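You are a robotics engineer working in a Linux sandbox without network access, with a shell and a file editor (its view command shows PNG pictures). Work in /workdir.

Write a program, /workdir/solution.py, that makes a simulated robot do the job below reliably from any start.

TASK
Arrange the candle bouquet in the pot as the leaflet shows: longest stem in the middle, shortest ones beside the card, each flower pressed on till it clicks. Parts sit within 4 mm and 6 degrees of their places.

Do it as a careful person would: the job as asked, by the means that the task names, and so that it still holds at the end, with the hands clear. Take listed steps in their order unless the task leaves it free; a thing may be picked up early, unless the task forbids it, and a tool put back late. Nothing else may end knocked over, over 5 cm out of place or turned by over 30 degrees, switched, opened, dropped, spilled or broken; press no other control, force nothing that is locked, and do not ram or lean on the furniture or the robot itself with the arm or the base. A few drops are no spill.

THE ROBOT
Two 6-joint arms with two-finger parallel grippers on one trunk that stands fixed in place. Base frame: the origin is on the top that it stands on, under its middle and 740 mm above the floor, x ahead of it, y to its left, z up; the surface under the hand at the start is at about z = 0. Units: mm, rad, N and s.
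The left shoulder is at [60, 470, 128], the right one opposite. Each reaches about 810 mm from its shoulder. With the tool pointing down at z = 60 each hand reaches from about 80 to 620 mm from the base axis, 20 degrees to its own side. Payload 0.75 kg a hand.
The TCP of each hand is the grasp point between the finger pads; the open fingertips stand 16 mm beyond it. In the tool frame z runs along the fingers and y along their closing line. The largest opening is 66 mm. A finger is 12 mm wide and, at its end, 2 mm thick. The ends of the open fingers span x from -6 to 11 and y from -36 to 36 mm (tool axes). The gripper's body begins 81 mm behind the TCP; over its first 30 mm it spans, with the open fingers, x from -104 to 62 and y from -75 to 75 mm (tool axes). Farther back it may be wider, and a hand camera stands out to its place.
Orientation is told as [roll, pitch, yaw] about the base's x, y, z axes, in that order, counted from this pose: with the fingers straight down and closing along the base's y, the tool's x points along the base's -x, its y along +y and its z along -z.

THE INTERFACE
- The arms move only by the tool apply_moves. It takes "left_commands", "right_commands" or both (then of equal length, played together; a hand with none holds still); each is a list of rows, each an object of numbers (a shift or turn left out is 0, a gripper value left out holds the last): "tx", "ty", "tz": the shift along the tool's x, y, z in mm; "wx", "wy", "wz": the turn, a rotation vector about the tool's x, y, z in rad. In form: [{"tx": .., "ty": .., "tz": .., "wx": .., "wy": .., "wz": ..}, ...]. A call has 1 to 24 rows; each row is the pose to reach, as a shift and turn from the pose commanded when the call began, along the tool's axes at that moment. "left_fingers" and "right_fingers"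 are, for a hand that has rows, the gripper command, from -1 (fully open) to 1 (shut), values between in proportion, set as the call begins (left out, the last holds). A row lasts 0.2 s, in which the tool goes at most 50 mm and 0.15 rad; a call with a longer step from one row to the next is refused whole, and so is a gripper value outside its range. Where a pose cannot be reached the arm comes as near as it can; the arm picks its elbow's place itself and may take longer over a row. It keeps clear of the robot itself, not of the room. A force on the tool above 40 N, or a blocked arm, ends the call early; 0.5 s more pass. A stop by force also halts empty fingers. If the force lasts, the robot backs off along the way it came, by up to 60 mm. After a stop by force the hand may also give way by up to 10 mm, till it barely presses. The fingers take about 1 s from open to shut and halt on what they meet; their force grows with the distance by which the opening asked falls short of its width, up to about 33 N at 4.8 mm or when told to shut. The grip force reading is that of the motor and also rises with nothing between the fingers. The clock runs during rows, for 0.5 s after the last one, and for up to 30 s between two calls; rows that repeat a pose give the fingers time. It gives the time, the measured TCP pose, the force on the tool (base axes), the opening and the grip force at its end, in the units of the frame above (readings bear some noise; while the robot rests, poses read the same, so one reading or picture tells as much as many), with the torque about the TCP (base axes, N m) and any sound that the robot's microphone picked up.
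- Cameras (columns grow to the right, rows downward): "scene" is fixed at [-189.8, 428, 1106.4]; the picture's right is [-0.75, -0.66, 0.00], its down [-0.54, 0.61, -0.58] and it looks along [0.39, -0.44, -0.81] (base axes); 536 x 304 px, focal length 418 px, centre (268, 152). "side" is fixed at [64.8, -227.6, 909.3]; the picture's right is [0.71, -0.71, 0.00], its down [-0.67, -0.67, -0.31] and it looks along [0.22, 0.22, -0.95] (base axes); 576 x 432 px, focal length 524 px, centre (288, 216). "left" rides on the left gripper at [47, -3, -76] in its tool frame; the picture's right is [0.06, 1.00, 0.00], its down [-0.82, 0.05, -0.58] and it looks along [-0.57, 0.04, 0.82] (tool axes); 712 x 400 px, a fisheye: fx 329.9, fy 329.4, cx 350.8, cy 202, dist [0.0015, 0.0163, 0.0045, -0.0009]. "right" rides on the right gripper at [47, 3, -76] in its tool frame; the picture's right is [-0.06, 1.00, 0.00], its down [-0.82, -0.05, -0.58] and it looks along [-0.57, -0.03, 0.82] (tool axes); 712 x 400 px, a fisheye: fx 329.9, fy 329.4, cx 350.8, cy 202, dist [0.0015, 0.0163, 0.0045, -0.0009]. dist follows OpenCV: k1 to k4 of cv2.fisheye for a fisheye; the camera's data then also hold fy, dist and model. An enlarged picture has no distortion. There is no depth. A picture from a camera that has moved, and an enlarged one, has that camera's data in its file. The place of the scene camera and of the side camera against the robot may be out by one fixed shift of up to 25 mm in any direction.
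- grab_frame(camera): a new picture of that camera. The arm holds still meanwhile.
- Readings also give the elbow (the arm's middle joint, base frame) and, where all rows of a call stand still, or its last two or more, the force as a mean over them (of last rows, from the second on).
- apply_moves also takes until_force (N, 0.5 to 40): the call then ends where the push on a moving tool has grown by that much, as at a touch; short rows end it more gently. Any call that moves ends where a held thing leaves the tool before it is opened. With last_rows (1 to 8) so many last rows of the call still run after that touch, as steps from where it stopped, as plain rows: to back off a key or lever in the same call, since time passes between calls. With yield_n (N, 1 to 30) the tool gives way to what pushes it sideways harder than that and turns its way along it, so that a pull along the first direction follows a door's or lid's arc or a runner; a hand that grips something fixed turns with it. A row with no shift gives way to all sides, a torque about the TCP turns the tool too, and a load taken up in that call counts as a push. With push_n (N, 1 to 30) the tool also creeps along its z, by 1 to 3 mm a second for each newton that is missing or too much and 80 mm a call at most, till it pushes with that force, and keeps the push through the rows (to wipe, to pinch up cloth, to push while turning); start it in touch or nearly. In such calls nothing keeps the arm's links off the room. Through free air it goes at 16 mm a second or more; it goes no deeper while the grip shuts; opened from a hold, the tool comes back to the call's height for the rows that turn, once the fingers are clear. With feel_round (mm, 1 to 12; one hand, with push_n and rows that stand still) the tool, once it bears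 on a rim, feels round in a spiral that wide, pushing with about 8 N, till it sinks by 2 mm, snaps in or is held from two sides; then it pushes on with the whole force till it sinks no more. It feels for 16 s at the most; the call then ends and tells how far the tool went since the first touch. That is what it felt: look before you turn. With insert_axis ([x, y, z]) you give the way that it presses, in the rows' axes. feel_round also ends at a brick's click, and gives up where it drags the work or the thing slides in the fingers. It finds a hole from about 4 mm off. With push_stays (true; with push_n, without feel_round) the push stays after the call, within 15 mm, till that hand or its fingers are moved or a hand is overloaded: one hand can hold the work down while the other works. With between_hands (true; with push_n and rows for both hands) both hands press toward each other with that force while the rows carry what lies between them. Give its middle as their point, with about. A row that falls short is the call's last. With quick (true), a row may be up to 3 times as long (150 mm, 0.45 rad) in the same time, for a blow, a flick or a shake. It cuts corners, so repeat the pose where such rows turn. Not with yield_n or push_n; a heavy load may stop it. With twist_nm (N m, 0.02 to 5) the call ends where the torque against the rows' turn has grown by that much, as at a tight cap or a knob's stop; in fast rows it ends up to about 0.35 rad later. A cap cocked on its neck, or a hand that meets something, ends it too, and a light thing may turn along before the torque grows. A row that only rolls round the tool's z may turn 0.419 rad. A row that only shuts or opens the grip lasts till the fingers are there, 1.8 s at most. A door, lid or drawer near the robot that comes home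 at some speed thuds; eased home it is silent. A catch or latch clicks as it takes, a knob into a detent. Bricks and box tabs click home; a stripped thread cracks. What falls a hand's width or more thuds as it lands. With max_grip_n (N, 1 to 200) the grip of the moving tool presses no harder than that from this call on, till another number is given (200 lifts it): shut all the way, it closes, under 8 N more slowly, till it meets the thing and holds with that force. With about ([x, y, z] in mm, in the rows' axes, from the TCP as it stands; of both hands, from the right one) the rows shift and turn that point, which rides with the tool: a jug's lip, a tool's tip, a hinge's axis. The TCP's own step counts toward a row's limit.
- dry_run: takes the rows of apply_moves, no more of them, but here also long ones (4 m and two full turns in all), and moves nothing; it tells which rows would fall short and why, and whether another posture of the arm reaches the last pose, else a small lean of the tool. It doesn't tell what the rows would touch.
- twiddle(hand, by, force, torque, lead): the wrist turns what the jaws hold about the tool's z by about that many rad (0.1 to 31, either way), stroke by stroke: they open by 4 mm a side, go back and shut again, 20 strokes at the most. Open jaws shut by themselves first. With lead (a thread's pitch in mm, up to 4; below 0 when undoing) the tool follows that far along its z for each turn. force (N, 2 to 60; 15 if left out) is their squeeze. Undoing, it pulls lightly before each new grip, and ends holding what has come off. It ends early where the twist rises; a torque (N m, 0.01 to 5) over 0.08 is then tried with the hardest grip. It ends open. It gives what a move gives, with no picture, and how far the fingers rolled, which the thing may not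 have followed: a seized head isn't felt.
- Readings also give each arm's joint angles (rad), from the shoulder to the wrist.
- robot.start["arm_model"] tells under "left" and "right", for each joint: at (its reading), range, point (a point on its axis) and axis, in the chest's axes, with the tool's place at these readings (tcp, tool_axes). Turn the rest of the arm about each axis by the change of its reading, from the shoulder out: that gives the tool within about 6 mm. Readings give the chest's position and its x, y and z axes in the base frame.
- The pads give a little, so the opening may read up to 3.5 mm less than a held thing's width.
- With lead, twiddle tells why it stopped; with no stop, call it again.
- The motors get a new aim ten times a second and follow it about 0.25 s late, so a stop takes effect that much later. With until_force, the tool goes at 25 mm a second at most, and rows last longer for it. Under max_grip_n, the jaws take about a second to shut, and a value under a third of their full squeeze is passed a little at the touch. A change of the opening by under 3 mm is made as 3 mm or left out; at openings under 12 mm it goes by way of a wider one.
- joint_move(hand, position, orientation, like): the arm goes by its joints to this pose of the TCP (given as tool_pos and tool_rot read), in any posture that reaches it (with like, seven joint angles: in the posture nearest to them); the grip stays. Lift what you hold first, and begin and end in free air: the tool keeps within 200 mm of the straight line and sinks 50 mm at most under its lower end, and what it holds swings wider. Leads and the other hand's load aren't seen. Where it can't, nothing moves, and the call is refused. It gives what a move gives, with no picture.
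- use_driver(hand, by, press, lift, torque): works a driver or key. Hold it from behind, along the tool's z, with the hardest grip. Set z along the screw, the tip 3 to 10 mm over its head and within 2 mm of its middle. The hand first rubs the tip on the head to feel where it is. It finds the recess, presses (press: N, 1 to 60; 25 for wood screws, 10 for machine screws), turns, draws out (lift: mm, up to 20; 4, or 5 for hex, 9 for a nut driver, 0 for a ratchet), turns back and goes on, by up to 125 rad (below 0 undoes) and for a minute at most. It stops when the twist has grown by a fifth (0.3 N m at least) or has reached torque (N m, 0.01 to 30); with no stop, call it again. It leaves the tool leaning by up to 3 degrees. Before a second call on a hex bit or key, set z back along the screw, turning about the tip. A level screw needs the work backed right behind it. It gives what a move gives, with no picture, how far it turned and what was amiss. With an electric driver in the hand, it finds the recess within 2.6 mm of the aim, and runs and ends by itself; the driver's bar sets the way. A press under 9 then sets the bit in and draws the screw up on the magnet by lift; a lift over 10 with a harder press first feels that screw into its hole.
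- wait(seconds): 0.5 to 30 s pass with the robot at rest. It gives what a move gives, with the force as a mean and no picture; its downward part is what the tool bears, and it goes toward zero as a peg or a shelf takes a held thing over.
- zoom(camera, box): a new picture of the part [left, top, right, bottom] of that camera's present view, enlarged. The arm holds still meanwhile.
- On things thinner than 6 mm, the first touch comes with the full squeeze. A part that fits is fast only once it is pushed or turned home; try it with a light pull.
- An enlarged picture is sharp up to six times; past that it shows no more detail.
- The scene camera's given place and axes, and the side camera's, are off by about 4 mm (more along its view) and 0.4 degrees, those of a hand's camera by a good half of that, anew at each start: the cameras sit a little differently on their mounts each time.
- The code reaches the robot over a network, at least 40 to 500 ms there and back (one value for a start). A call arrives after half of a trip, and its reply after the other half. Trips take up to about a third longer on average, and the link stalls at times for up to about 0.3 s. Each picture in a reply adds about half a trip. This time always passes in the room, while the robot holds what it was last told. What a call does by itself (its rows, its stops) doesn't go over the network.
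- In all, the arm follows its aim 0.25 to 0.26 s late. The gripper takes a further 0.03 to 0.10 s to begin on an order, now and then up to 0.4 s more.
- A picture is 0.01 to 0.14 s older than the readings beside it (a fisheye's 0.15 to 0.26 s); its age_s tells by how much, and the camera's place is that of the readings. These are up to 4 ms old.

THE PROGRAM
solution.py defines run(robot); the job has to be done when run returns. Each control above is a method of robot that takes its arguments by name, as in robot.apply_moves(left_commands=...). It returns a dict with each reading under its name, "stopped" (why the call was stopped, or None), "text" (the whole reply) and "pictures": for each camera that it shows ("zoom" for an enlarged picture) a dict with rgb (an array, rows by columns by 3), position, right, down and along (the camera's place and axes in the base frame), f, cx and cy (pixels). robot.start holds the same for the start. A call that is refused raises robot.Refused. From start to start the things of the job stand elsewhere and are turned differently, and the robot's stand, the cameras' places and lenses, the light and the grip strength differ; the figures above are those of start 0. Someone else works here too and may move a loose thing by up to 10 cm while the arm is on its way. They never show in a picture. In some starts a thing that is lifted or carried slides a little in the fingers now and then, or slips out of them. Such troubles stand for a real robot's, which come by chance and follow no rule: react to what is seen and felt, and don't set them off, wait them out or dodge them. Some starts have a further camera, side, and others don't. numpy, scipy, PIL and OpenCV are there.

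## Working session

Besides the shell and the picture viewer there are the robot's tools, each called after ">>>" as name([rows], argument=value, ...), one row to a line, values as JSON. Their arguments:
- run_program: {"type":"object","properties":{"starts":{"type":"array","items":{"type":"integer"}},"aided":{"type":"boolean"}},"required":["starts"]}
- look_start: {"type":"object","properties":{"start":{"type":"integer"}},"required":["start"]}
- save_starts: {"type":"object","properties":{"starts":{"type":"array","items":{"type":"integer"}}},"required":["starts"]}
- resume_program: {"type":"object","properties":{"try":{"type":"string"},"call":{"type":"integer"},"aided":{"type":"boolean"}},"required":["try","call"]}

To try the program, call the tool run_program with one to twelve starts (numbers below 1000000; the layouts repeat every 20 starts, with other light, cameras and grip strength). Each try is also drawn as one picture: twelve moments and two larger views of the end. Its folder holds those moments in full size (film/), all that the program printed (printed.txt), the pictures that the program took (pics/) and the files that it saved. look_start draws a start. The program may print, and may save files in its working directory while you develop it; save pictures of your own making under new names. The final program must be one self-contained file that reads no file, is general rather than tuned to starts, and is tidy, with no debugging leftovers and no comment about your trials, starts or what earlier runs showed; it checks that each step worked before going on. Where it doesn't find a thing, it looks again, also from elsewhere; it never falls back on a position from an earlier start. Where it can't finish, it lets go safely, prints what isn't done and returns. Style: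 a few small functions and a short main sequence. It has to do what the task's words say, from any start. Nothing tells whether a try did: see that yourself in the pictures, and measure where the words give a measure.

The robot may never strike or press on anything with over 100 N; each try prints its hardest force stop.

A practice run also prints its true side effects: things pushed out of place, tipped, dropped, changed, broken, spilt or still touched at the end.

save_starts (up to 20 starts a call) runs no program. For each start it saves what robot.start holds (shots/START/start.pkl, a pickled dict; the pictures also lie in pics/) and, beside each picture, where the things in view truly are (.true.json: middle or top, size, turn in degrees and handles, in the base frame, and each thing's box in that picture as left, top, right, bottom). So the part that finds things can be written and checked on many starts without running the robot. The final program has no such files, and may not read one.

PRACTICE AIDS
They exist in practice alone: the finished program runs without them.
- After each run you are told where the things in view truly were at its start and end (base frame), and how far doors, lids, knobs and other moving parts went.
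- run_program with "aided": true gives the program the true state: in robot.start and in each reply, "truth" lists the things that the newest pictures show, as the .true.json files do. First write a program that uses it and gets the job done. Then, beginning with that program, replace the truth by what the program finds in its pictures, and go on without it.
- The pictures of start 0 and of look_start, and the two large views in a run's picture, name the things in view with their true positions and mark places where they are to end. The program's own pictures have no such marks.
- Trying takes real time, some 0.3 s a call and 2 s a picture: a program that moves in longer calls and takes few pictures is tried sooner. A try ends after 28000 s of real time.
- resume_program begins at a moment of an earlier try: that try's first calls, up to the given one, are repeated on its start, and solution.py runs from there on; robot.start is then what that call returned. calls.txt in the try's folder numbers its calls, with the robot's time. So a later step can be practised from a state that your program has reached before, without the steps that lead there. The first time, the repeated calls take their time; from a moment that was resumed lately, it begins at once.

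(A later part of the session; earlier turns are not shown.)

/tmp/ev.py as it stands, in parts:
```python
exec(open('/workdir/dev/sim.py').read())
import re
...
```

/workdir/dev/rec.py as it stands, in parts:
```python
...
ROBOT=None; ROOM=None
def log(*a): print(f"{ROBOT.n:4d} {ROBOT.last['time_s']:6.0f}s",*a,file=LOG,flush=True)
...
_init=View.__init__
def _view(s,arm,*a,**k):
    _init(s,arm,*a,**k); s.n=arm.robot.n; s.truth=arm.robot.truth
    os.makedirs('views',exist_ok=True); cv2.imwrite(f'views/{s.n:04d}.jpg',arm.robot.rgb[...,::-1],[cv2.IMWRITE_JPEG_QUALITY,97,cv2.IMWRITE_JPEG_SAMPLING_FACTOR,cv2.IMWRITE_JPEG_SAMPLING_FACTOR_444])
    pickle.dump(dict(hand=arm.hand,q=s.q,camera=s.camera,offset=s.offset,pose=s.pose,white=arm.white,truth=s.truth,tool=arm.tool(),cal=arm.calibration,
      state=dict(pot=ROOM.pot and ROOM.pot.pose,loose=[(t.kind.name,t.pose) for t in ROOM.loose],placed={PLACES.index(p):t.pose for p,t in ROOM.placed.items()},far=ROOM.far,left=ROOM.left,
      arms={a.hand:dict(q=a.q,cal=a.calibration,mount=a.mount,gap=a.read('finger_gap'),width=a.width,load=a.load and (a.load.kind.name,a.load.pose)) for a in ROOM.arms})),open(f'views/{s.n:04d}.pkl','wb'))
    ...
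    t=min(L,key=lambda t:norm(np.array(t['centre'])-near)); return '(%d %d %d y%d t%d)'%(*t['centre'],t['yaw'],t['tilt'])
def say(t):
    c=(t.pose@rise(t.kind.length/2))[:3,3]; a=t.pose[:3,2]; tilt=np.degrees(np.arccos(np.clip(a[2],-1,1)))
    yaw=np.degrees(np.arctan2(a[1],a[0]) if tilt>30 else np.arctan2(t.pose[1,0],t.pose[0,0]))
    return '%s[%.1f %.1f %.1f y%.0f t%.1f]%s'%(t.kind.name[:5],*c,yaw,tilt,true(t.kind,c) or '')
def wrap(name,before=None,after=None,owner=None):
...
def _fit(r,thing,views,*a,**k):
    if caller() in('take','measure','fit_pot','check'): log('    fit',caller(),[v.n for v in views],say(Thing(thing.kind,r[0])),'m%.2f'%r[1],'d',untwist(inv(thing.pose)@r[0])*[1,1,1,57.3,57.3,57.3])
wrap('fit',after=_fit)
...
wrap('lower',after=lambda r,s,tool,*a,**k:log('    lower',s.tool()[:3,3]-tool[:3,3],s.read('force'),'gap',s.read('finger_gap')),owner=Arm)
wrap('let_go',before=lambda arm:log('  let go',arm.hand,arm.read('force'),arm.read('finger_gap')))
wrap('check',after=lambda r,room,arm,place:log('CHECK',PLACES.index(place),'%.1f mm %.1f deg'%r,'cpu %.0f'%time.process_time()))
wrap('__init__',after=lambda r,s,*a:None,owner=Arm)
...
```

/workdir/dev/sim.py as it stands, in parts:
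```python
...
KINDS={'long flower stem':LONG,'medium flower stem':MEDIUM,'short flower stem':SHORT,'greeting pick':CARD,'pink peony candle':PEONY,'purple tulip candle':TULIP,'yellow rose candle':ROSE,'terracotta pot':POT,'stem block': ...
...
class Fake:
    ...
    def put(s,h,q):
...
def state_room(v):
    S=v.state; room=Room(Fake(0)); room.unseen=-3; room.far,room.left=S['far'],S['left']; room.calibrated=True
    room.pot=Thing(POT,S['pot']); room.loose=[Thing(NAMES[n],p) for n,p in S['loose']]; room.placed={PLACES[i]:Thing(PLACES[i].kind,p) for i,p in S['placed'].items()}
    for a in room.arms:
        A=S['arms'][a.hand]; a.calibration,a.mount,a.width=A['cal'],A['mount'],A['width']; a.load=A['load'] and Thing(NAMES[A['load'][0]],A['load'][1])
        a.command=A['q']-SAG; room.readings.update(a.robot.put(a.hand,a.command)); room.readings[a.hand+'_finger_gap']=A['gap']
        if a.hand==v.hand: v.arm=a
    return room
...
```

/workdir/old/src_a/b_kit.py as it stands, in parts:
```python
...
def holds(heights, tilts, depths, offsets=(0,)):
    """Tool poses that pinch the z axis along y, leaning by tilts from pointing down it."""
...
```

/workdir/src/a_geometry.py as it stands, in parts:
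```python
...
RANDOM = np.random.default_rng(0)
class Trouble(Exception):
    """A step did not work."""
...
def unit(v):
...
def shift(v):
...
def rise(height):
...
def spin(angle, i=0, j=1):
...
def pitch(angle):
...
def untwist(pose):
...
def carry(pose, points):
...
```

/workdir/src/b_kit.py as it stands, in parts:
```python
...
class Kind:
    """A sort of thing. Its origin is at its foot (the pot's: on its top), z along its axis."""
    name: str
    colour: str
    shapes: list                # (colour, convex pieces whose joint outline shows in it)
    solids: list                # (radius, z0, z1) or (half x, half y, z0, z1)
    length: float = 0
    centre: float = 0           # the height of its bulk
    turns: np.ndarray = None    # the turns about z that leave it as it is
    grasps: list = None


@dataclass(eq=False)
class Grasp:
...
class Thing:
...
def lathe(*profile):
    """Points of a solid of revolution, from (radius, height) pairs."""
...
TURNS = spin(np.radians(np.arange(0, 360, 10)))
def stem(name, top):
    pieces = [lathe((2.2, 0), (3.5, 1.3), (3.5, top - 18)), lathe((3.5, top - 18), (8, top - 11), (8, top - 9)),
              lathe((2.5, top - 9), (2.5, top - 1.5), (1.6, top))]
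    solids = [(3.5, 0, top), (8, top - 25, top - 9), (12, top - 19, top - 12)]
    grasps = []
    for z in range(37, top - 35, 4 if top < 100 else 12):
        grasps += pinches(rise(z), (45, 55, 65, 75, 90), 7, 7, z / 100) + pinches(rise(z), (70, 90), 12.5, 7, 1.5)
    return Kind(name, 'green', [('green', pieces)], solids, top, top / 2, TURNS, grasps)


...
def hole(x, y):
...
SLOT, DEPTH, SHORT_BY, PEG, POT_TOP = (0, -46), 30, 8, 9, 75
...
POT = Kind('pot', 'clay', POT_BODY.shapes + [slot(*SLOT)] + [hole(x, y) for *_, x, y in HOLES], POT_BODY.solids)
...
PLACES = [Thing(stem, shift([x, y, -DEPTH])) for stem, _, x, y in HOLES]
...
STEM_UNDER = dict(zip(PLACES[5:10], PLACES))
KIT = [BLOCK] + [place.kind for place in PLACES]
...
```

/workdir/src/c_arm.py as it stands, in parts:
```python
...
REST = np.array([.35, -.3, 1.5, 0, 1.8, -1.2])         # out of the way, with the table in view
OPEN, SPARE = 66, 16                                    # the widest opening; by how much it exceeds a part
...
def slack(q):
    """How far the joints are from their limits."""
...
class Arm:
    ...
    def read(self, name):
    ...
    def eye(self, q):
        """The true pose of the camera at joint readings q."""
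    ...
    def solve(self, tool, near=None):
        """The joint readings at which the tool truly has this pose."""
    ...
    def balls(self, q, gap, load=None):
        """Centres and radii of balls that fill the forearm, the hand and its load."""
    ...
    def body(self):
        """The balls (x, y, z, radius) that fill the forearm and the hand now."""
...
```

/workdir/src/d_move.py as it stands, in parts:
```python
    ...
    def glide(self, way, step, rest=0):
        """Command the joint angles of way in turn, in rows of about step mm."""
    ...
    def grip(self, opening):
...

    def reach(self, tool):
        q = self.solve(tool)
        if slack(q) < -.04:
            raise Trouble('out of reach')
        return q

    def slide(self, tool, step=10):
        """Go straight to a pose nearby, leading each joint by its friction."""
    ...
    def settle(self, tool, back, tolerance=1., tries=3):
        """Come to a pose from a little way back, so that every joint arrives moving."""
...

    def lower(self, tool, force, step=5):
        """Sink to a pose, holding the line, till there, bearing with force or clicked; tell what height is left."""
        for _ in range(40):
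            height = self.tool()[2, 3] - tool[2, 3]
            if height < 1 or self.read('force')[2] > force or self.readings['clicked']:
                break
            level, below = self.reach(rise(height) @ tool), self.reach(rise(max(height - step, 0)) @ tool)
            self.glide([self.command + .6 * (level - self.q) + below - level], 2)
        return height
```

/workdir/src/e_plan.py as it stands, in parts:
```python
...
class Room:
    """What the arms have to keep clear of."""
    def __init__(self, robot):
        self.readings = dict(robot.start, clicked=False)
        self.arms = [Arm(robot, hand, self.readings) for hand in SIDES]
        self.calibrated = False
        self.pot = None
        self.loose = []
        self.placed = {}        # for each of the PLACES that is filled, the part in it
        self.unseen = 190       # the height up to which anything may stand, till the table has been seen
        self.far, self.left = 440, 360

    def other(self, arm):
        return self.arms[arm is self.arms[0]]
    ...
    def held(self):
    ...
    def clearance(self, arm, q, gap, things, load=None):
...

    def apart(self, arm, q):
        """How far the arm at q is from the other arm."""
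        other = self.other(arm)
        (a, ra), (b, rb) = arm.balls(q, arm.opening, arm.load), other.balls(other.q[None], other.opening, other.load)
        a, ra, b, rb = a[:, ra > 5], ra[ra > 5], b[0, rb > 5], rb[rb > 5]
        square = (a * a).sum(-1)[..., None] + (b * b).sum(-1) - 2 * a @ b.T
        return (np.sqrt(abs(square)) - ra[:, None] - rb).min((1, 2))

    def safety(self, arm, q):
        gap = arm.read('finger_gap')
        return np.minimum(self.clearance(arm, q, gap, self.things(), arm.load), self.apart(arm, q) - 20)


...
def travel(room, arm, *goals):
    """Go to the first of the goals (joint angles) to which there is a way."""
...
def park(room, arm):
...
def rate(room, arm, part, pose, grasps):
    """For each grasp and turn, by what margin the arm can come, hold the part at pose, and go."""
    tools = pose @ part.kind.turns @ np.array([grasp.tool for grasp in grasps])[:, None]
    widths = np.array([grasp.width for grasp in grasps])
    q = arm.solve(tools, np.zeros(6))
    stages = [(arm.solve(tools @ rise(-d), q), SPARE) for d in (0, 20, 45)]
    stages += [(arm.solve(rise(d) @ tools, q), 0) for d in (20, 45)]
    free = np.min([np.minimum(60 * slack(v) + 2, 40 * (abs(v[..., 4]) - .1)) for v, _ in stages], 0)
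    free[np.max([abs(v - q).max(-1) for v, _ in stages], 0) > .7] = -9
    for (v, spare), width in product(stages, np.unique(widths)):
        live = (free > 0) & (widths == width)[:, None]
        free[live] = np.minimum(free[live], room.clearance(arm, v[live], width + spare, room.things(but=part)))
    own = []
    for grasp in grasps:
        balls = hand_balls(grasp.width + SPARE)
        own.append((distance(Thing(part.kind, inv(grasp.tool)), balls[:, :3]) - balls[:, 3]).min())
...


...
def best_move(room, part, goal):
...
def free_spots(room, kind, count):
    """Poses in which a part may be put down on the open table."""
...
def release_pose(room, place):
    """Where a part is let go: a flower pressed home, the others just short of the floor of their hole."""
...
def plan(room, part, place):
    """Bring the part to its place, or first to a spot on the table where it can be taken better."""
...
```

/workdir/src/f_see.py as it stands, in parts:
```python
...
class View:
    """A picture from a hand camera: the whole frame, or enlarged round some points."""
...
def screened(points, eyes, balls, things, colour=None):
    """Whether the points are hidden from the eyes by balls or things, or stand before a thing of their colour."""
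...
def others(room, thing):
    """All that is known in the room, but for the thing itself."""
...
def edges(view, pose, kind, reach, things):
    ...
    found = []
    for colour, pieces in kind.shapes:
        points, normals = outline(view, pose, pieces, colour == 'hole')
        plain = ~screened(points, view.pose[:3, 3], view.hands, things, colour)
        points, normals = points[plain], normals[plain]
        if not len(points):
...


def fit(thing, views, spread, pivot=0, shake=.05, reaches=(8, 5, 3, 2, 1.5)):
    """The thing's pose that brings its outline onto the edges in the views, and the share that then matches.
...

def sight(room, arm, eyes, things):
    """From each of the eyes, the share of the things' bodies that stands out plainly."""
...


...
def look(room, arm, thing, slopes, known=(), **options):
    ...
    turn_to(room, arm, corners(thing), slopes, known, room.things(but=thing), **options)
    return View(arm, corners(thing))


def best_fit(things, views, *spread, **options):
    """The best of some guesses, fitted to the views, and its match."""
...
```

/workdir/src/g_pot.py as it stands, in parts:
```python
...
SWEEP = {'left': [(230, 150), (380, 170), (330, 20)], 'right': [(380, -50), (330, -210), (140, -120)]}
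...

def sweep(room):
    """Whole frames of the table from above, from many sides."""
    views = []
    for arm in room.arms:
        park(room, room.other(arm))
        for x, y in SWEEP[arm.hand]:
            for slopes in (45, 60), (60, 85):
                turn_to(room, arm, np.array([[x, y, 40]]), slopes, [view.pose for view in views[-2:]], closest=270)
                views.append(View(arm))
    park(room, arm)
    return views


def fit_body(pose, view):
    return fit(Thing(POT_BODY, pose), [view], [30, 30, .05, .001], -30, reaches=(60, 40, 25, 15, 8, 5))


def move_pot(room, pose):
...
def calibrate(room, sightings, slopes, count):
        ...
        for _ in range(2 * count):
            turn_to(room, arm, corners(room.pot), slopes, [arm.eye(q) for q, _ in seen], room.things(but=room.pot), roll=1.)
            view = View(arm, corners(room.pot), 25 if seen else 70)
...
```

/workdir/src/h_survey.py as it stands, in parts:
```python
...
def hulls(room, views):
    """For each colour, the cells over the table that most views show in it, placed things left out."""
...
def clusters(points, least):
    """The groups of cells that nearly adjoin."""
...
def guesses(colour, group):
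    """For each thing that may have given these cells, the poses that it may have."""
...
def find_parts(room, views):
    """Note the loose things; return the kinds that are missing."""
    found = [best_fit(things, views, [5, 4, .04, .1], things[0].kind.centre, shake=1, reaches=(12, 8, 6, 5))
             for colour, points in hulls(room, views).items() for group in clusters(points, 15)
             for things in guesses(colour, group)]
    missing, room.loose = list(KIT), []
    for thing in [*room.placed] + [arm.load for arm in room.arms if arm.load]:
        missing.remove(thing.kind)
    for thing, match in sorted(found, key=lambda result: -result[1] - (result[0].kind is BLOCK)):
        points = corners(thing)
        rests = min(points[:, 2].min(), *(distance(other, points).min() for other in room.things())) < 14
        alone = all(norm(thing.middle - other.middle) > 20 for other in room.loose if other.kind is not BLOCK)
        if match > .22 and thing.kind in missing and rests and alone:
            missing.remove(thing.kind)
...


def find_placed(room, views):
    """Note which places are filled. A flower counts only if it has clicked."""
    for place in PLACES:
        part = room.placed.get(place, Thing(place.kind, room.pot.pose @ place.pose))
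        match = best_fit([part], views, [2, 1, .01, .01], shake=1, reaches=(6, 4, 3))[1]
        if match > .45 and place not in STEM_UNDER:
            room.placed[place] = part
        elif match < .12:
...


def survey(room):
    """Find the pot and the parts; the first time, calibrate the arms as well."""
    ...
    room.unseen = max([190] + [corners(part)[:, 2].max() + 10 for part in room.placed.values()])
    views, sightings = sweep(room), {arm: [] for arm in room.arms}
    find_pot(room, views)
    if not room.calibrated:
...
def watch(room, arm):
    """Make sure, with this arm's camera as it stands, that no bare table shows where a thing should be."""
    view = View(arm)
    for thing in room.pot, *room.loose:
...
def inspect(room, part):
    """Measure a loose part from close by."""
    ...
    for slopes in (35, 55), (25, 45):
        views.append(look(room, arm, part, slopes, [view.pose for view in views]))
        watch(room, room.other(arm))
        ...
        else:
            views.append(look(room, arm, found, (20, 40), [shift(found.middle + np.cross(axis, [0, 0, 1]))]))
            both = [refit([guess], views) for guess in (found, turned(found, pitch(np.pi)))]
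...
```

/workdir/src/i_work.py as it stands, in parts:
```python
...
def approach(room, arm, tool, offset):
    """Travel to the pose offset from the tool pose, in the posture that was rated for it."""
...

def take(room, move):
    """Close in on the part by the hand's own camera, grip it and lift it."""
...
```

View /tmp/m.png

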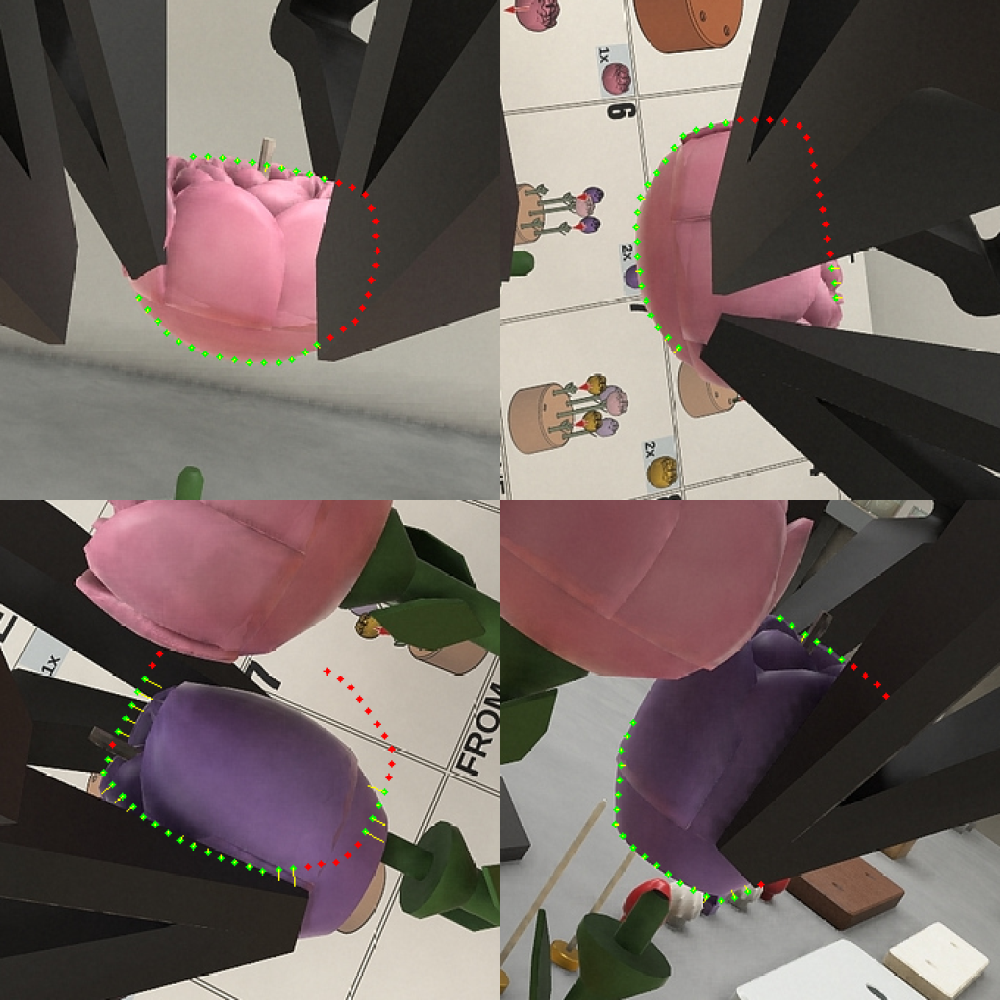

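```bash
cd /workdir && python3 - <<'E'
def sub(f,a,b,n=1):
    s=open(f).read(); assert a in s,(f,a); open(f,'w').write(s.replace(a,b) if n==0 else s.replace(a,b,n))
def between(f,a,b,new):
    s=open(f).read(); i=s.index(a); j=s.index(b,i) if b else len(s); open(f,'w').write(s[:i]+new+s[j:])
sub('dev/sim.py',"room.readings.update(a.robot.put(a.hand,a.command)); room.readings[a.hand+'_finger_gap']=A['gap']","a.robot.r=dict(a.robot.r,**{a.hand+'_finger_gap':A['gap']}); room.readings.update(a.robot.put(a.hand,a.command))")
f='src/b_kit.py'
sub(f,"    grasps: list = None\n","    grasps: list = None\n    leafy: tuple = (0, 0)       # the heights between which it has no plain outline\n")
sub(f,"""    pieces = [lathe((2.2, 0), (3.5, 1.3), (3.5, top - 18)), lathe((3.5, top - 18), (8, top - 11), (8, top - 9)),
              lathe((2.5, top - 9), (2.5, top - 1.5), (1.6, top))]
""","""    pieces = [lathe((2.2, 0), (3.5, 1.3), (3.5, 10), (3.5, 20), (3.5, top - 18)),
              lathe((3.5, top - 18), (8, top - 11), (8, top - 9)), lathe((2.5, top - 9), (2.5, top - 1.5), (1.6, top))]
""")
sub(f,"top, top / 2, TURNS, grasps)","top, top / 2, TURNS, grasps, (top - 33, top - 11.5))")
f='src/f_see.py'
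sub(f,"""        plain = ~screened(points, view.pose[:3, 3], view.hands, things, colour)
""","""        leafy = np.searchsorted(kind.leafy, carry(inv(pose), points)[:, 2]) == 1
        plain = ~leafy & ~screened(points, view.pose[:3, 3], view.hands, things, colour)
""")
between(f,'def sight(','def best_fit(','''def sight(room, arm, eyes, thing):
    """The share of the thing that stands out plainly for this arm's camera, from each of the eyes."""
    points = np.vstack([piece for _, pieces in thing.kind.shapes for piece in pieces])
    points = carry(thing.pose, points[::len(points) // 30 + 1])
    return 1 - screened(points, eyes[:, None], room.other(arm).body(), others(room, thing), thing.kind.colour).mean(1)


def turn_to(room, arm, points, slopes, known=(), things=(), closest=160, roll=.6):
    """Point the arm's camera at the points, from above by slopes (degrees), across the known views, things in sight."""
    middle, count = (points.min(0) + points.max(0)) / 2, 3000
    closest = max(closest, 2.2 * norm(points - middle, axis=1).max())
    away = closest + 250 * RANDOM.random(count) ** 2
    eyes = shift(middle) @ spin(RANDOM.uniform(0, 2 * np.pi, count)) @ pitch(np.radians(90 + RANDOM.uniform(*slopes, count)))
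    eyes = eyes @ rise(-away)
    tools = eyes @ spin(RANDOM.normal(0, roll, count)) @ pitch(RANDOM.uniform(.35, .5, count)) @ shift(-arm.mount[:3, 3])
    q = arm.solve(tools)
    alike = np.max([abs(eyes[:, :3, 2] @ unit(middle - pose[:3, 3])) for pose in known] + [np.zeros(count)], 0)
    cost = 2 * alike ** 2 + (away - closest) / 200 + .08 * norm(q - arm.q, axis=1)
    good = np.flatnonzero((slack(q) > .15) & (abs(q[:, 4]) > .3) & (tools[:, 2, 3] > 75))
    margin = room.safety(arm, q[good])
    cost[good] -= np.minimum(margin, 50) / 50
    good = good[margin > 18]
    good = good[np.argsort(cost[good])[:200]]
    for thing in things:
        cost[good] -= 4 * sight(room, arm, eyes[good, :3, 3], thing)
    travel(room, arm, *q[good[np.argsort(cost[good])[:5]]])


def corners(thing, inset=0):
    """Points round a thing."""
    rings = [lathe((max(half) - inset, z0 + inset), (max(half) - inset, z1 - inset)) for *half, z0, z1 in thing.kind.solids]
    return carry(thing.pose, np.vstack(rings)[::6])


def look(room, arm, things, slopes, known=(), frame=None):
    """An enlarged view of the things, or of the points frame, from a new place."""
    frame = np.vstack([corners(thing) for thing in things]) if frame is None else frame
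    turn_to(room, arm, frame, slopes, known, things)
    return View(room, arm, frame)


''')
f='src/g_pot.py'
between(f,"SWEEP = ","TABLE = ","SWEEP = [(230, 150), (380, 170), (330, 20), (380, -50), (330, -210), (140, -120)]\n")
between(f,"def sweep(","def fit_body(",'''def sweep(room):
    """Whole frames of the table from above, from many sides, taken by empty hands."""
    views, arms = [], [arm for arm in room.arms if not arm.load]
    for x, y in SWEEP:
        arm = arms[0 if y > 0 else -1]
        park(room, room.other(arm))
        for slopes in (45, 60), (60, 85):
            turn_to(room, arm, np.array([[x, y, 40]]), slopes, [view.pose for view in views[-2:]], closest=270)
            views.append(View(room, arm))
    park(room, arm)
    return views


''')
sub(f,"[arm.eye(q) for q, _ in seen], room.things(but=room.pot), roll=1.)","[arm.eye(q) for q, _ in seen], [room.pot], roll=1.)")
sub(f,"View(arm, corners","View(room, arm, corners")
f='src/h_survey.py'
sub(f,"view = View(arm)","view = View(room, arm)")
sub(f,"look(room, arm, part, slopes,","look(room, arm, [part], slopes,")
sub(f,"look(room, arm, found, (20, 40)","look(room, arm, [found], (20, 40)")
sub(f,'''    found = [best_fit(things, views, [5, 4, .04, .1], things[0].kind.centre, shake=1, reaches=(12, 8, 6, 5))
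             for colour, points in hulls(room, views).items() for group in clusters(points, 15)
             for things in guesses(colour, group)]
    missing, room.loose = list(KIT), []
''','''    missing, room.loose = list(KIT), []
    options = [things for colour, points in hulls(room, views).items() for group in clusters(points, 15)
               for things in guesses(colour, group)]
    options += [[Thing(place.kind, room.pot.pose @ place.pose)] for place, stem in STEM_UNDER.items()
                if stem in room.placed and place not in room.placed]
    found = [best_fit(things, views, [5, 4, .04, .1], things[0].kind.centre, shake=1, reaches=(12, 8, 6, 5))
             for things in options]
''')
sub(f,'''    for place in PLACES:
        part = room.placed.get(place, Thing(place.kind, room.pot.pose @ place.pose))
''','''    for place in PLACES:
        if any(STEM_UNDER.get(other) is place for other in room.placed):
            continue
        part = room.placed.get(place, Thing(place.kind, room.pot.pose @ place.pose))
''')
sub(f,'''    views, sightings = sweep(room), {arm: [] for arm in room.arms}
''','''    room.loose = []
    views, sightings = sweep(room), {arm: [] for arm in room.arms}
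''')
f='src/e_plan.py'
between(f,"    def apart(","    def safety(",'''    def apart(self, arm, q, other_q):
        """How far the arm at q is from the other arm at other_q."""
        other = self.other(arm)
        (a, ra), (b, rb) = arm.balls(q, arm.opening, arm.load), other.balls(other_q[None], other.opening, other.load)
        a, ra, b, rb = a[:, ra > 5], ra[ra > 5], b[0, rb > 5], rb[rb > 5]
        square = (a * a).sum(-1)[..., None] + (b * b).sum(-1) - 2 * a @ b.T
        return (np.sqrt(abs(square)) - ra[:, None] - rb).min((1, 2))

''')
sub(f,"""        gap = arm.read('finger_gap')
        return np.minimum(self.clearance(arm, q, gap, self.things(), arm.load), self.apart(arm, q) - 20)""","""        free = self.clearance(arm, q, arm.read('finger_gap'), self.things(), arm.load)
        return np.minimum(free, self.apart(arm, q, self.other(arm).q) - 20)""")
sub(f,"""    own = []
""","""    free[free > 0] = np.minimum(free[free > 0], room.apart(arm, stages[2][0][free > 0], REST) - 45)
    own = []
""")
sub(f,"        self.far, self.left = 440, 360\n","        self.far, self.left = 440, 360\n        self.setbacks = 0       # troubles since a part was last put somewhere\n")
f='src/i_work.py'
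between(f,"def take(",None,'''def seize(room, move):
    """Close in on the part by the hand's own camera and grip it."""
    arm, part, grasp = move.arm, move.part, move.grasp
    park(room, room.other(arm))
    arm.width = grasp.width
    arm.grip(grasp.width + SPARE)
    approach(room, arm, part.pose @ grasp.tool, part.pose @ grasp.tool @ rise(-50))
    for back in (22, 0):
        watch(room, room.other(arm))
        view = View(room, arm, corners(part))
        part.pose, match = fit(part, [view], [2, 1, .005, .02], part.kind.centre, reaches=(6, 4, 3, 2, 1.5))
        if match < .2:
            raise Trouble(f'the {part.kind.name} is not where it was')
        tool = part.pose @ grasp.tool @ rise(-back)
        arm.settle(tool, -15 * tool[:3, 2], 3 if back else 1.2)
    arm.grip(0)
    arm.grip(0)
    if not arm.holds():
        raise Trouble(f'the {part.kind.name} is not between the fingers')
    arm.load = Thing(part.kind, inv(arm.tool()) @ part.pose)


def take(room, move):
    seize(room, move)
    room.loose.remove(move.part)
    start = move.arm.tool()
    for height in 8, 22, 45:
        move.arm.slide(rise(height) @ start, 4)
    watch(room, room.other(move.arm))


def margins(room, arm, goal):
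    """By what margin the arm can set its load down at goal, for each turn of the load."""
    return rate(room, arm, arm.load, goal, [Grasp(inv(arm.load.pose), arm.width, 0)])[0]


def hover(room, arm, goal, height):
    """Carry the load to height over goal, turned as suits the arm best."""
    park(room, room.other(arm))
    free = margins(room, arm, goal)
    if free.max() < -2:
        raise Trouble(f'the {arm.load.kind.name} cannot be set down as it is held')
    arm.load.pose = arm.load.pose @ inv(arm.load.kind.turns[free.argmax()])
    tool = goal @ inv(arm.load.pose)
    approach(room, arm, tool, rise(height) @ tool)


def let_go(arm):
    """Open the fingers and draw back; return the thing that they held."""
    part, arm.load = arm.load and Thing(arm.load.kind, arm.tool() @ arm.load.pose), None
    arm.grip(min(arm.width + SPARE, OPEN))
    arm.slide(arm.tool() @ rise(-50), 6)
    return part


def put_down(room, arm, spot=None):
    """Put the load on the table: on the spot given, or where that is easiest."""
    if spot is None:
        spot = max(free_spots(room, arm.load.kind, 16), key=lambda spot: margins(room, arm, spot).max() + 3 * spot[2, 2])
    hover(room, arm, spot, 30)
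    arm.lower(spot @ inv(arm.load.pose), 10)
    room.loose.append(let_go(arm))
    park(room, arm)


def support(room, place):
    return room.placed[STEM_UNDER[place]] if place in STEM_UNDER else room.pot


def entry(room, place):
    """The pose of a part as it meets its hole or its peg."""
    pose = room.pot.pose @ place.pose @ rise(DEPTH)
    if place in STEM_UNDER:
        stem = support(room, place)
        pose[:3, 3] = carry(stem.pose, [[0, 0, stem.kind.length]])[0]
    return pose


def two_views(room, arm, things, slopes, frame=None):
    first = look(room, arm, things, slopes, frame=frame)
    return [first, look(room, arm, things, slopes, [first.pose], frame)]


def find_again(room, thing, views):
    """Correct the place of the pot, or of a stem in it, by the views."""
    if thing is room.pot:
        pose, match = fit(thing, views, [3, .01, 1e-4, .02], shake=1.5)
    else:
        pose, match = fit(thing, views, [3, 1, .01, .001], thing.kind.length, shake=1)
    if match < .35:
        raise Trouble(f'the {thing.kind.name} is not where it was')
    if thing is room.pot:
        move_pot(room, pose)
    thing.pose = pose


def measure(room, arm, place):
    """Let the other hand see the load over its place, and correct both; tell how large the correction is."""
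    (load,), under, gate = room.held(), support(room, place), entry(room, place)
    before = gate @ inv(arm.load.pose)
    frame = np.r_[corners(load), corners(under)[6:] if under is room.pot else carry(gate, lathe((9, -50)))]
    views = two_views(room, room.other(arm), [load, under], (20, 45) if under is room.pot else (0, 25), frame)
    find_again(room, under, views)
    for view in views:
        view.pose = arm.tool() @ inv(view.other_tool) @ view.pose
    (load,), pivot = room.held(), inv(arm.load.pose)[2, 3]
    firm = best_fit([load], views, [2, 2, .015 if place in STEM_UNDER else .05, .05], pivot, reaches=(6, 4, 3, 2, 1.5))
    slid = best_fit([load], views, [6, 6, .2, .1], pivot, reaches=(16, 12, 8, 5, 3, 2, 1.5))
    load, match = slid if slid[1] > firm[1] + .1 else firm
    if match < .35:
        raise Trouble(f'the {place.kind.name} is not in the hand as it was')
    arm.load.pose = inv(arm.tool()) @ load.pose
    return norm(untwist(inv(entry(room, place)) @ before @ arm.load.pose) * [1, 1, .4, 40, 40, 20])


def line_up(room, arm, place):
    """Bring the load to just over its entry, and correct its pose till the pictures agree with it."""
    correction = np.inf
    for _ in range(6):
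        close = correction < 8
        if close:
            arm.settle(entry(room, place) @ rise(7) @ inv(arm.load.pose), [0, 0, 15], 1.5)
        else:
            hover(room, arm, release_pose(room, place), 25 + (PEG if place in STEM_UNDER else DEPTH - SHORT_BY))
        correction = measure(room, arm, place)
        if close and correction < 2.5:
            return arm.settle(entry(room, place) @ rise(5) @ inv(arm.load.pose), [0, 0, 15], .8, 4)
    raise Trouble(f'the {place.kind.name} does not come into line')


def set_in(room, arm, place):
    """Lower a stem or the card into its hole."""
    if arm.lower(release_pose(room, place) @ inv(arm.load.pose), 12, 4) > 8:
        raise Trouble(f'the {place.kind.name} does not go into its hole')


def press_on(room, arm, place):
    """Slide a flower onto its peg and press till it clicks; then ease off, with the stem upright."""
    room.readings['clicked'] = False
    home = entry(room, place) @ rise(-PEG) @ inv(arm.load.pose)
    if arm.lower(rise(2) @ home, 12, 3) > 4:
        raise Trouble(f'the {place.kind.name} does not go onto its peg')
    arm.lower(rise(-15) @ home, 36, 3)
    if not room.readings['clicked']:
        raise Trouble(f'the {place.kind.name} does not click')
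    room.readings['clicked'] = False
    arm.creep(rise(1) @ home)


def check(room, arm, place):
    """How far (mm, degrees) a placed part is from its place, as this arm's camera sees it."""
    park(room, room.other(arm))
    part = room.placed[place]
    views = two_views(room, arm, [part, room.pot], (20, 45), np.r_[corners(part), corners(room.pot)[6:]])
    find_again(room, room.pot, views)
    part.pose, match = fit(part, views, [3, 3, .015 if place in STEM_UNDER else .04, .04], part.kind.centre)
    if match < .3:
        raise Trouble(f'the {part.kind.name} is not in its place')
    goal = Thing(place.kind, room.pot.pose @ place.pose)
    return norm(part.middle - goal.middle), np.degrees(np.arccos(min(part.pose[2, 2], 1)))


def deliver(room, arm, place):
    line_up(room, arm, place)
    (press_on if place in STEM_UNDER else set_in)(room, arm, place)
    room.placed[place], room.setbacks = Thing(place.kind, room.pot.pose @ place.pose), 0
    let_go(arm)
    check(room, room.other(arm), place)


def next_place(room):
    """The place that is due; of two alike, the one farther from the parts."""
    kind = next(place.kind for place in PLACES if place not in room.placed)
    parts = [part for part in room.loose if part.kind is kind]
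    places = [place for place in PLACES if place.kind is kind and place not in room.placed]
    return max(places, key=lambda place: sum(norm(release_pose(room, place)[:3, 3] - part.middle) for part in parts)), parts


def work(room):
    """Make one move towards the finished bouquet."""
    place, parts = next_place(room)
    for arm in room.arms:
        if arm.load and arm.load.kind is place.kind and room.setbacks % 3:
            return deliver(room, arm, place)
        if arm.load:
            return put_down(room, arm)
    if not parts:
        raise Trouble(f'no {place.kind.name} is to be seen')
    part = max(parts, key=lambda part: best_move(room, part, release_pose(room, place)).merit)
    inspect(room, part)
    move = plan(room, part, place)
    if move.merit < -10:
        raise Trouble(f'the {part.kind.name} cannot be brought to its place')
    take(room, move)
    if move.place:
        deliver(room, move.arm, place)
    else:
        put_down(room, move.arm, move.spot)


def attempt(step, *arguments):
    """Whether a step worked; if not, say why."""
    try:
        step(*arguments)
        return True
    except Trouble as trouble:
        print(f'Trouble: {trouble}.')
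        return False


def back_out(room, arm):
    """After a trouble, draw the hand away from the things."""
    if arm.load and arm.holds():
        arm.slide(rise(40) @ arm.tool(), 6)
    elif arm.load or room.safety(arm, arm.q[None])[0] < 18:
        let_go(arm)


def arrange(room):
    survey(room)
    for _ in range(3 * len(PLACES)):
        if len(room.placed) < len(PLACES):
            work(room)


def run(robot):
    room = Room(robot)
    while room.setbacks < 7 and not attempt(arrange, room):
        room.setbacks += 1
        for arm in room.arms:
            attempt(back_out, room, arm)
    for arm in room.arms:
        if arm.load:
            attempt(put_down, room, arm)
        attempt(park, room, arm)
    undone = [place.kind.name for place in PLACES if place not in room.placed]
    print(f"Not done: {', '.join(undone)}." if undone else 'The bouquet is finished.')
''')
f='src/d_move.py'
sub(f,'''    def reach(self, tool):''','''    def holds(self):
        return max(self.width - 6, .5) < self.read('finger_gap') < self.width + 4

    def reach(self, tool):''')
sub(f,'''    def lower(self''','''    def creep(self, tool):
        """Come to a pose close by without first going back, by urging on the joints that fall short."""
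        self.slide(tool, 3)
        for _ in range(10):
            if norm((self.tool()[:3, 3] - tool[:3, 3]) * [1, 1, .4]) < .7:
                return
            self.glide([self.command + .7 * (self.reach(tool) - self.q)], 2, rest=1)

    def lower(self''')
f='dev/rec.py'
sub(f,"""def _view(s,arm,*a,**k):
    _init(s,arm,*a,**k);""","""def _view(s,room,arm,*a,**k):
    _init(s,room,arm,*a,**k);""")
sub(f,"in('take','measure','fit_pot','check')","in('seize','find_again','check')")
sub(f,"wrap('let_go'","wrap('creep',after=lambda r,s,tool:log('    creep',s.tool()[:3,3]-tool[:3,3],s.read('force')),owner=Arm)\nwrap('measure',after=lambda r,*a:log('    corr %.1f'%r))\nwrap('let_go'")
sub(f,"""'%.1f mm %.1f deg'%r,'cpu""","""'%.1f mm %.1f deg'%r,true_off(place),'cpu""")
sub(f,"def say(t):","""def true_off(place):
    T=ROBOT.truth or []; p=[t for t in T if KINDS.get(t['name']) is POT]; L=[t for t in T if KINDS.get(t['name']) is place.kind]
    if not(p and L): return ''
    P=shift([*p[0]['centre'][:2],75])@spin(np.radians(p[0]['yaw'])); g=(P@place.pose@rise(place.kind.length/2))[:3,3]
    t=min(L,key=lambda t:norm(t['centre']-g)); return 'true %.1f t%d'%(norm(t['centre']-g),t['tilt'])
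def say(t):""")
sub('lg','fit fit_pot','find_again .* pot')
E
./mk.sh dev/rec.py && python3 -c "import solution" && python3 /tmp/ev.py f 2>&1 | head -8; python3 /tmp/ev.py s | cut -c1-80 | awk 'NR%3==0'
```

```text
3 [627, 631] peon ref0.91 true t0 t3.2 m0.84 [ 1.7 -0.4  1.1]
3 [639, 644] peon ref0.94 true t4 t1.6 m0.85 [ 1.1 -0.3  1.6]
3 [652, 657] peon ref0.94 true t6 t1.8 m0.93 [ 0.9 -0.2  0.8]
5 [498, 503] peon ref0.88 true t1 t1.9 m0.75 [ 4.9 -5.1  1.4]
5 [511, 515] peon ref0.91 true t2 t4.7 m0.79 [ 4.8 -3.2  1.3]
5 [521, 524] peon ref0.90 true t2 t4.0 m0.80 [ 4.8 -3.5  1.5]
5 [530, 534] peon ref0.90 true t7 t2.5 m0.76 [ 4.4 -3.1  1.8]
5 [540, 545] peon ref0.88 true t4 t4.6 m0.85 [ 4.8 -5.2  0.4]
3 [218, 223] long ref0.91 true t3 t2.4 m0.90 [-0.1 -0.3  0.6]
3 [297, 302] medi ref0.95 true t1 t0.7 m0.89 [ 0.5 -0.8  0.1]
3 [385, 389] medi ref0.91 true t8 t8.1 m0.78 [ 0.7  0.6 -1.1]
3 [464, 469] shor ref0.87 true t0 t0.4 m0.82 [ 0.4 -0.6 -0.3]
3 [548, 552] shor ref0.92 true t0 t0.2 m0.82 [ 0.  -0.4 -0.6]
5 [132, 137] long ref0.97 true t1 t0.6 m0.84 [ 3.8 -4.1  0.1]
5 [214, 219] medi ref0.92 true t0 t0.7 m0.89 [ 3.9 -4.2 -0. ]
5 [298, 303] medi ref0.96 true t1 t0.9 m0.73 [ 4.6 -3.9 -0.6]
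5 [428, 432] shor ref0.89 true t2 t1.5 m0.78 [ 4.5 -4.  -1. ]
10 [134, 139] long ref0.97 true t1 t0.5 m0.89 [-1.3 -0.4  0.4]
10 [264, 269] medi ref0.96 true t0 t0.3 m0.85 [-1.2  0.3 -0.7]
10 [342, 346] shor ref0.94 true t1 t0.5 m0.86 [-1.9 -0.  -0.4]
10 [418, 422] shor ref0.89 true t1 t0.8 m0.82 [-2.   0.2 -0.3]
0 [145, 149] long ref0.93 true t1 t1.0 m0.80 [-5.5  3.9  2.1]
0 [423, 428] medi ref0.92 true t1 t1.2 m0.86 [-4.9  3.6 -0.2]
0 [505, 509] shor ref0.91 true t8 t2.8 m0.72 [-5.5  1.1 -0.4]
0 [535, 540] shor ref0.92 true t1 t0.7 m0.88 [-3.9  4.4 -0.7]
```

>>> run_program(starts=[0,3,5,10], aided=true)

```text
start 0: the program ran to its end; ended at 2043 s after 1235 calls; force stops 0; side effects: none; picture: runs/017_start0/film.png
truly, at the start (base frame, mm): terracotta pot middle [368.0, -29.0, 38.0], turned -88.0 degrees; long flower stem middle [406.0, 184.0, 86.0], turned -89.0 degrees; medium flower stem middle [407.0, 125.0, 67.0], turned -89.0 degrees; medium flower stem middle [346.0, 180.0, 67.0], turned -89.0 degrees; short flower stem middle [347.0, 124.0, 48.0], turned -89.0 degrees; short flower stem middle [286.0, 178.0, 48.0], turned -89.0 degrees; greeting pick middle [287.0, 122.0, 38.0], turned -89.0 degrees; pink peony candle middle [404.0, -167.0, 20.0], turned 164.0 degrees; purple tulip candle middle [331.0, -144.0, 23.0], turned -78.0 degrees; purple tulip candle middle [317.0, -242.0, 17.0], turned -21.0 degrees; yellow rose candle middle [262.0, -60.0, 19.0], turned -150.0 degrees; yellow rose candle middle [158.0, -53.0, 19.0], turned 8.0 degrees; leaflet middle [566.0, -77.0, 133.0], turned -88.0 degrees; stem block middle [347.0, 152.0, 14.0], turned -89.0 degrees; brass-footed wick middle [230.0, 325.0, 45.0], turned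 -90.0 degrees; yellow wax layer middle [320.0, 340.0, 8.0], turned -90.0 degrees
truly, at the end (base frame, mm): terracotta pot middle [368.0, -29.0, 38.0], turned -88.0 degrees; long flower stem middle [369.0, -29.0, 125.0], turned -54.0 degrees; medium flower stem middle [401.0, -62.0, 106.0], turned -41.0 degrees; medium flower stem middle [398.0, 7.0, 106.0], turned 4.0 degrees; short flower stem middle [346.0, 8.0, 87.0], turned 14.0 degrees; short flower stem middle [350.0, -68.0, 87.0], turned -140.0 degrees; greeting pick middle [322.0, -31.0, 77.0], turned -88.0 degrees; pink peony candle middle [366.0, -29.0, 215.0], turned -94.0 degrees; purple tulip candle middle [398.0, 7.0, 180.0], turned -176.0 degrees; purple tulip candle middle [401.0, -62.0, 180.0], turned -52.0 degrees; yellow rose candle middle [350.0, -68.0, 139.0], turned 66.0 degrees; yellow rose candle middle [346.0, 8.0, 139.0], turned 98.0 degrees; brass-footed wick middle [230.0, 395.0, 45.0], turned -90.0 degrees; yellow wax layer middle [320.0, 340.0, 8.0], turned -90.0 degrees; brass-footed wick middle [230.0, 325.0, 45.0], turned -90.0 degrees; pink wax layer middle [405.0, 340.0, 7.0], turned -90.0 degrees
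Trouble: no free way for the right arm.
Trouble: the rose does not go onto its peg.
Trouble: no free way for the right arm.
Trouble: no free way for the right arm.
The bouquet is finished.

start 3: the program ran to its end; ended at 2270 s after 1578 calls; force stops 0; side effects: none; picture: runs/017_start3/film.png
truly, at the start (base frame, mm): terracotta pot middle [355.0, -20.0, 38.0], turned -87.0 degrees; long flower stem middle [288.0, 196.0, 86.0], turned -69.0 degrees; medium flower stem middle [309.0, 142.0, 67.0], turned -69.0 degrees; medium flower stem middle [233.0, 172.0, 67.0], turned -69.0 degrees; short flower stem middle [253.0, 120.0, 48.0], turned -69.0 degrees; short flower stem middle [177.0, 150.0, 48.0], turned -69.0 degrees; greeting pick middle [197.0, 98.0, 38.0], turned -69.0 degrees; pink peony candle middle [359.0, -159.0, 20.0], turned -134.0 degrees; purple tulip candle middle [227.0, -81.0, 17.0], turned 168.0 degrees; purple tulip candle middle [261.0, -229.0, 17.0], turned 69.0 degrees; yellow rose candle middle [157.0, -96.0, 19.0], turned -111.0 degrees; yellow rose candle middle [71.0, -99.0, 19.0], turned -24.0 degrees; stem block middle [243.0, 146.0, 14.0], turned -69.0 degrees; leaflet middle [602.0, -126.0, 133.0], turned -90.0 degrees; brass-footed wick middle [230.0, 325.0, 45.0], turned -90.0 degrees; yellow wax layer middle [320.0, 340.0, 8.0], turned -90.0 degrees
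truly, at the end (base frame, mm): terracotta pot middle [355.0, -20.0, 38.0], turned -87.0 degrees; long flower stem middle [359.0, -19.0, 125.0], turned -8.0 degrees; medium flower stem middle [387.0, -53.0, 106.0], turned -55.0 degrees; medium flower stem middle [384.0, 15.0, 106.0], turned 14.0 degrees; short flower stem middle [332.0, 16.0, 87.0], turned -8.0 degrees; short flower stem middle [336.0, -60.0, 87.0], turned -74.0 degrees; greeting pick middle [309.0, -22.0, 77.0], turned 93.0 degrees; pink peony candle middle [360.0, -16.0, 215.0], turned 57.0 degrees; purple tulip candle middle [384.0, -53.0, 180.0], turned -68.0 degrees; purple tulip candle middle [381.0, 15.0, 180.0], turned -118.0 degrees; yellow rose candle middle [336.0, -60.0, 139.0], turned -1.0 degrees; yellow rose candle middle [331.0, 16.0, 139.0], turned 111.0 degrees; yellow wax layer middle [320.0, 340.0, 8.0], turned -90.0 degrees; brass-footed wick middle [230.0, 395.0, 45.0], turned -90.0 degrees; brass-footed wick middle [230.0, 325.0, 45.0], turned -90.0 degrees; pink wax layer middle [405.0, 340.0, 7.0], turned -90.0 degrees
Trouble: no free way for the left arm.
Trouble: no free way for the left arm.
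Trouble: no free way for the left arm.
Trouble: no free way for the left arm.
Trouble: the rose does not go onto its peg.
Trouble: the rose does not come into line.
Trouble: the rose is not in the hand as it was.
Trouble: the rose is not where it was.
The bouquet is finished.

start 5: the program ran to its end; ended at 1101 s after 811 calls; force stops 0; side effects: none; picture: runs/017_start5/film.png
truly, at the start (base frame, mm): terracotta pot middle [385.0, 36.0, 38.0], turned -87.0 degrees; long flower stem middle [395.0, 209.0, 86.0], turned -105.0 degrees; medium flower stem middle [380.0, 152.0, 67.0], turned -105.0 degrees; medium flower stem middle [336.0, 222.0, 67.0], turned -105.0 degrees; short flower stem middle [322.0, 167.0, 48.0], turned -105.0 degrees; short flower stem middle [278.0, 237.0, 48.0], turned -105.0 degrees; greeting pick middle [264.0, 182.0, 38.0], turned -105.0 degrees; pink peony candle middle [475.0, -108.0, 20.0], turned 104.0 degrees; purple tulip candle middle [383.0, -79.0, 17.0], turned 169.0 degrees; purple tulip candle middle [295.0, -217.0, 17.0], turned 3.0 degrees; yellow rose candle middle [391.0, -152.0, 19.0], turned -112.0 degrees; yellow rose candle middle [160.0, -56.0, 19.0], turned -43.0 degrees; stem block middle [329.0, 195.0, 14.0], turned -105.0 degrees; brass-footed wick middle [280.0, 375.0, 45.0], turned -90.0 degrees; leaflet middle [644.0, 20.0, 133.0], turned -90.0 degrees; yellow wax layer middle [370.0, 390.0, 8.0], turned -90.0 degrees
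truly, at the end (base frame, mm): terracotta pot middle [385.0, 36.0, 38.0], turned -87.0 degrees; long flower stem middle [387.0, 34.0, 125.0], turned 36.0 degrees; medium flower stem middle [418.0, 4.0, 106.0], turned -90.0 degrees; medium flower stem middle [415.0, 71.0, 106.0], turned -15.0 degrees; short flower stem middle [366.0, -3.0, 87.0], turned 174.0 degrees; short flower stem middle [363.0, 73.0, 87.0], turned 17.0 degrees; greeting pick middle [263.0, 181.0, 38.0], turned -103.0 degrees; pink peony candle middle [385.0, 32.0, 215.0], turned 159.0 degrees; purple tulip candle middle [383.0, -79.0, 17.0], turned 169.0 degrees; purple tulip candle middle [319.0, 203.0, 45.0], turned -125.0 degrees; yellow rose candle middle [391.0, -152.0, 19.0], turned -112.0 degrees; yellow rose candle middle [160.0, -56.0, 19.0], turned -43.0 degrees; brass-footed wick middle [280.0, 375.0, 45.0], turned -90.0 degrees; brass-footed wick middle [280.0, 445.0, 45.0], turned -90.0 degrees; yellow wax layer middle [370.0, 390.0, 8.0], turned -90.0 degrees; pink wax layer middle [455.0, 390.0, 7.0], turned -90.0 degrees
Trouble: the tulip is not in the hand as it was.
Trouble: no free way for the right arm.
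Trouble: the tulip is not in the hand as it was.
Trouble: no free way for the right arm.
Trouble: no free way for the right arm.
Trouble: no free way for the right arm.
Trouble: no free way for the right arm.
Trouble: out of reach.
Not done: tulip, tulip, rose, rose, greeting pick.

start 10: the program ran to its end; ended at 1617 s after 982 calls; force stops 0; side effects: none; picture: runs/017_start10/film.png
truly, at the start (base frame, mm): terracotta pot middle [320.0, 39.0, 38.0], turned -88.0 degrees; long flower stem middle [390.0, 239.0, 86.0], turned -81.0 degrees; medium flower stem middle [399.0, 181.0, 67.0], turned -81.0 degrees; medium flower stem middle [331.0, 227.0, 67.0], turned -81.0 degrees; short flower stem middle [340.0, 171.0, 48.0], turned -81.0 degrees; short flower stem middle [271.0, 217.0, 48.0], turned -81.0 degrees; greeting pick middle [280.0, 162.0, 38.0], turned -81.0 degrees; pink peony candle middle [427.0, -95.0, 20.0], turned -60.0 degrees; purple tulip candle middle [302.0, -107.0, 23.0], turned -89.0 degrees; purple tulip candle middle [240.0, -149.0, 17.0], turned -68.0 degrees; yellow rose candle middle [227.0, -80.0, 19.0], turned -5.0 degrees; yellow rose candle middle [159.0, -118.0, 19.0], turned -48.0 degrees; stem block middle [335.0, 199.0, 14.0], turned -81.0 degrees; brass-footed wick middle [230.0, 375.0, 45.0], turned -90.0 degrees; leaflet middle [586.0, 32.0, 133.0], turned -90.0 degrees; yellow wax layer middle [320.0, 390.0, 8.0], turned -90.0 degrees
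truly, at the end (base frame, mm): terracotta pot middle [320.0, 38.0, 38.0], turned -88.0 degrees; long flower stem middle [324.0, 36.0, 125.0], turned -32.0 degrees; medium flower stem middle [353.0, 6.0, 106.0], turned -92.0 degrees; medium flower stem middle [351.0, 74.0, 106.0], turned 8.0 degrees; short flower stem middle [298.0, 76.0, 87.0], turned 45.0 degrees; short flower stem middle [302.0, 0.0, 87.0], turned -99.0 degrees; greeting pick middle [273.0, 37.0, 77.0], turned -89.0 degrees; pink peony candle middle [324.0, 33.0, 215.0], turned -9.0 degrees; purple tulip candle middle [351.0, 74.0, 180.0], turned 156.0 degrees; purple tulip candle middle [353.0, 6.0, 180.0], turned -49.0 degrees; yellow rose candle middle [298.0, 76.0, 139.0], turned -30.0 degrees; yellow rose candle middle [304.0, 0.0, 139.0], turned -27.0 degrees; yellow wax layer middle [320.0, 390.0, 8.0], turned -90.0 degrees; brass-footed wick middle [230.0, 375.0, 45.0], turned -90.0 degrees; brass-footed wick middle [230.0, 445.0, 45.0], turned -90.0 degrees; pink wax layer middle [405.0, 390.0, 7.0], turned -90.0 degrees
The bouquet is finished.
```

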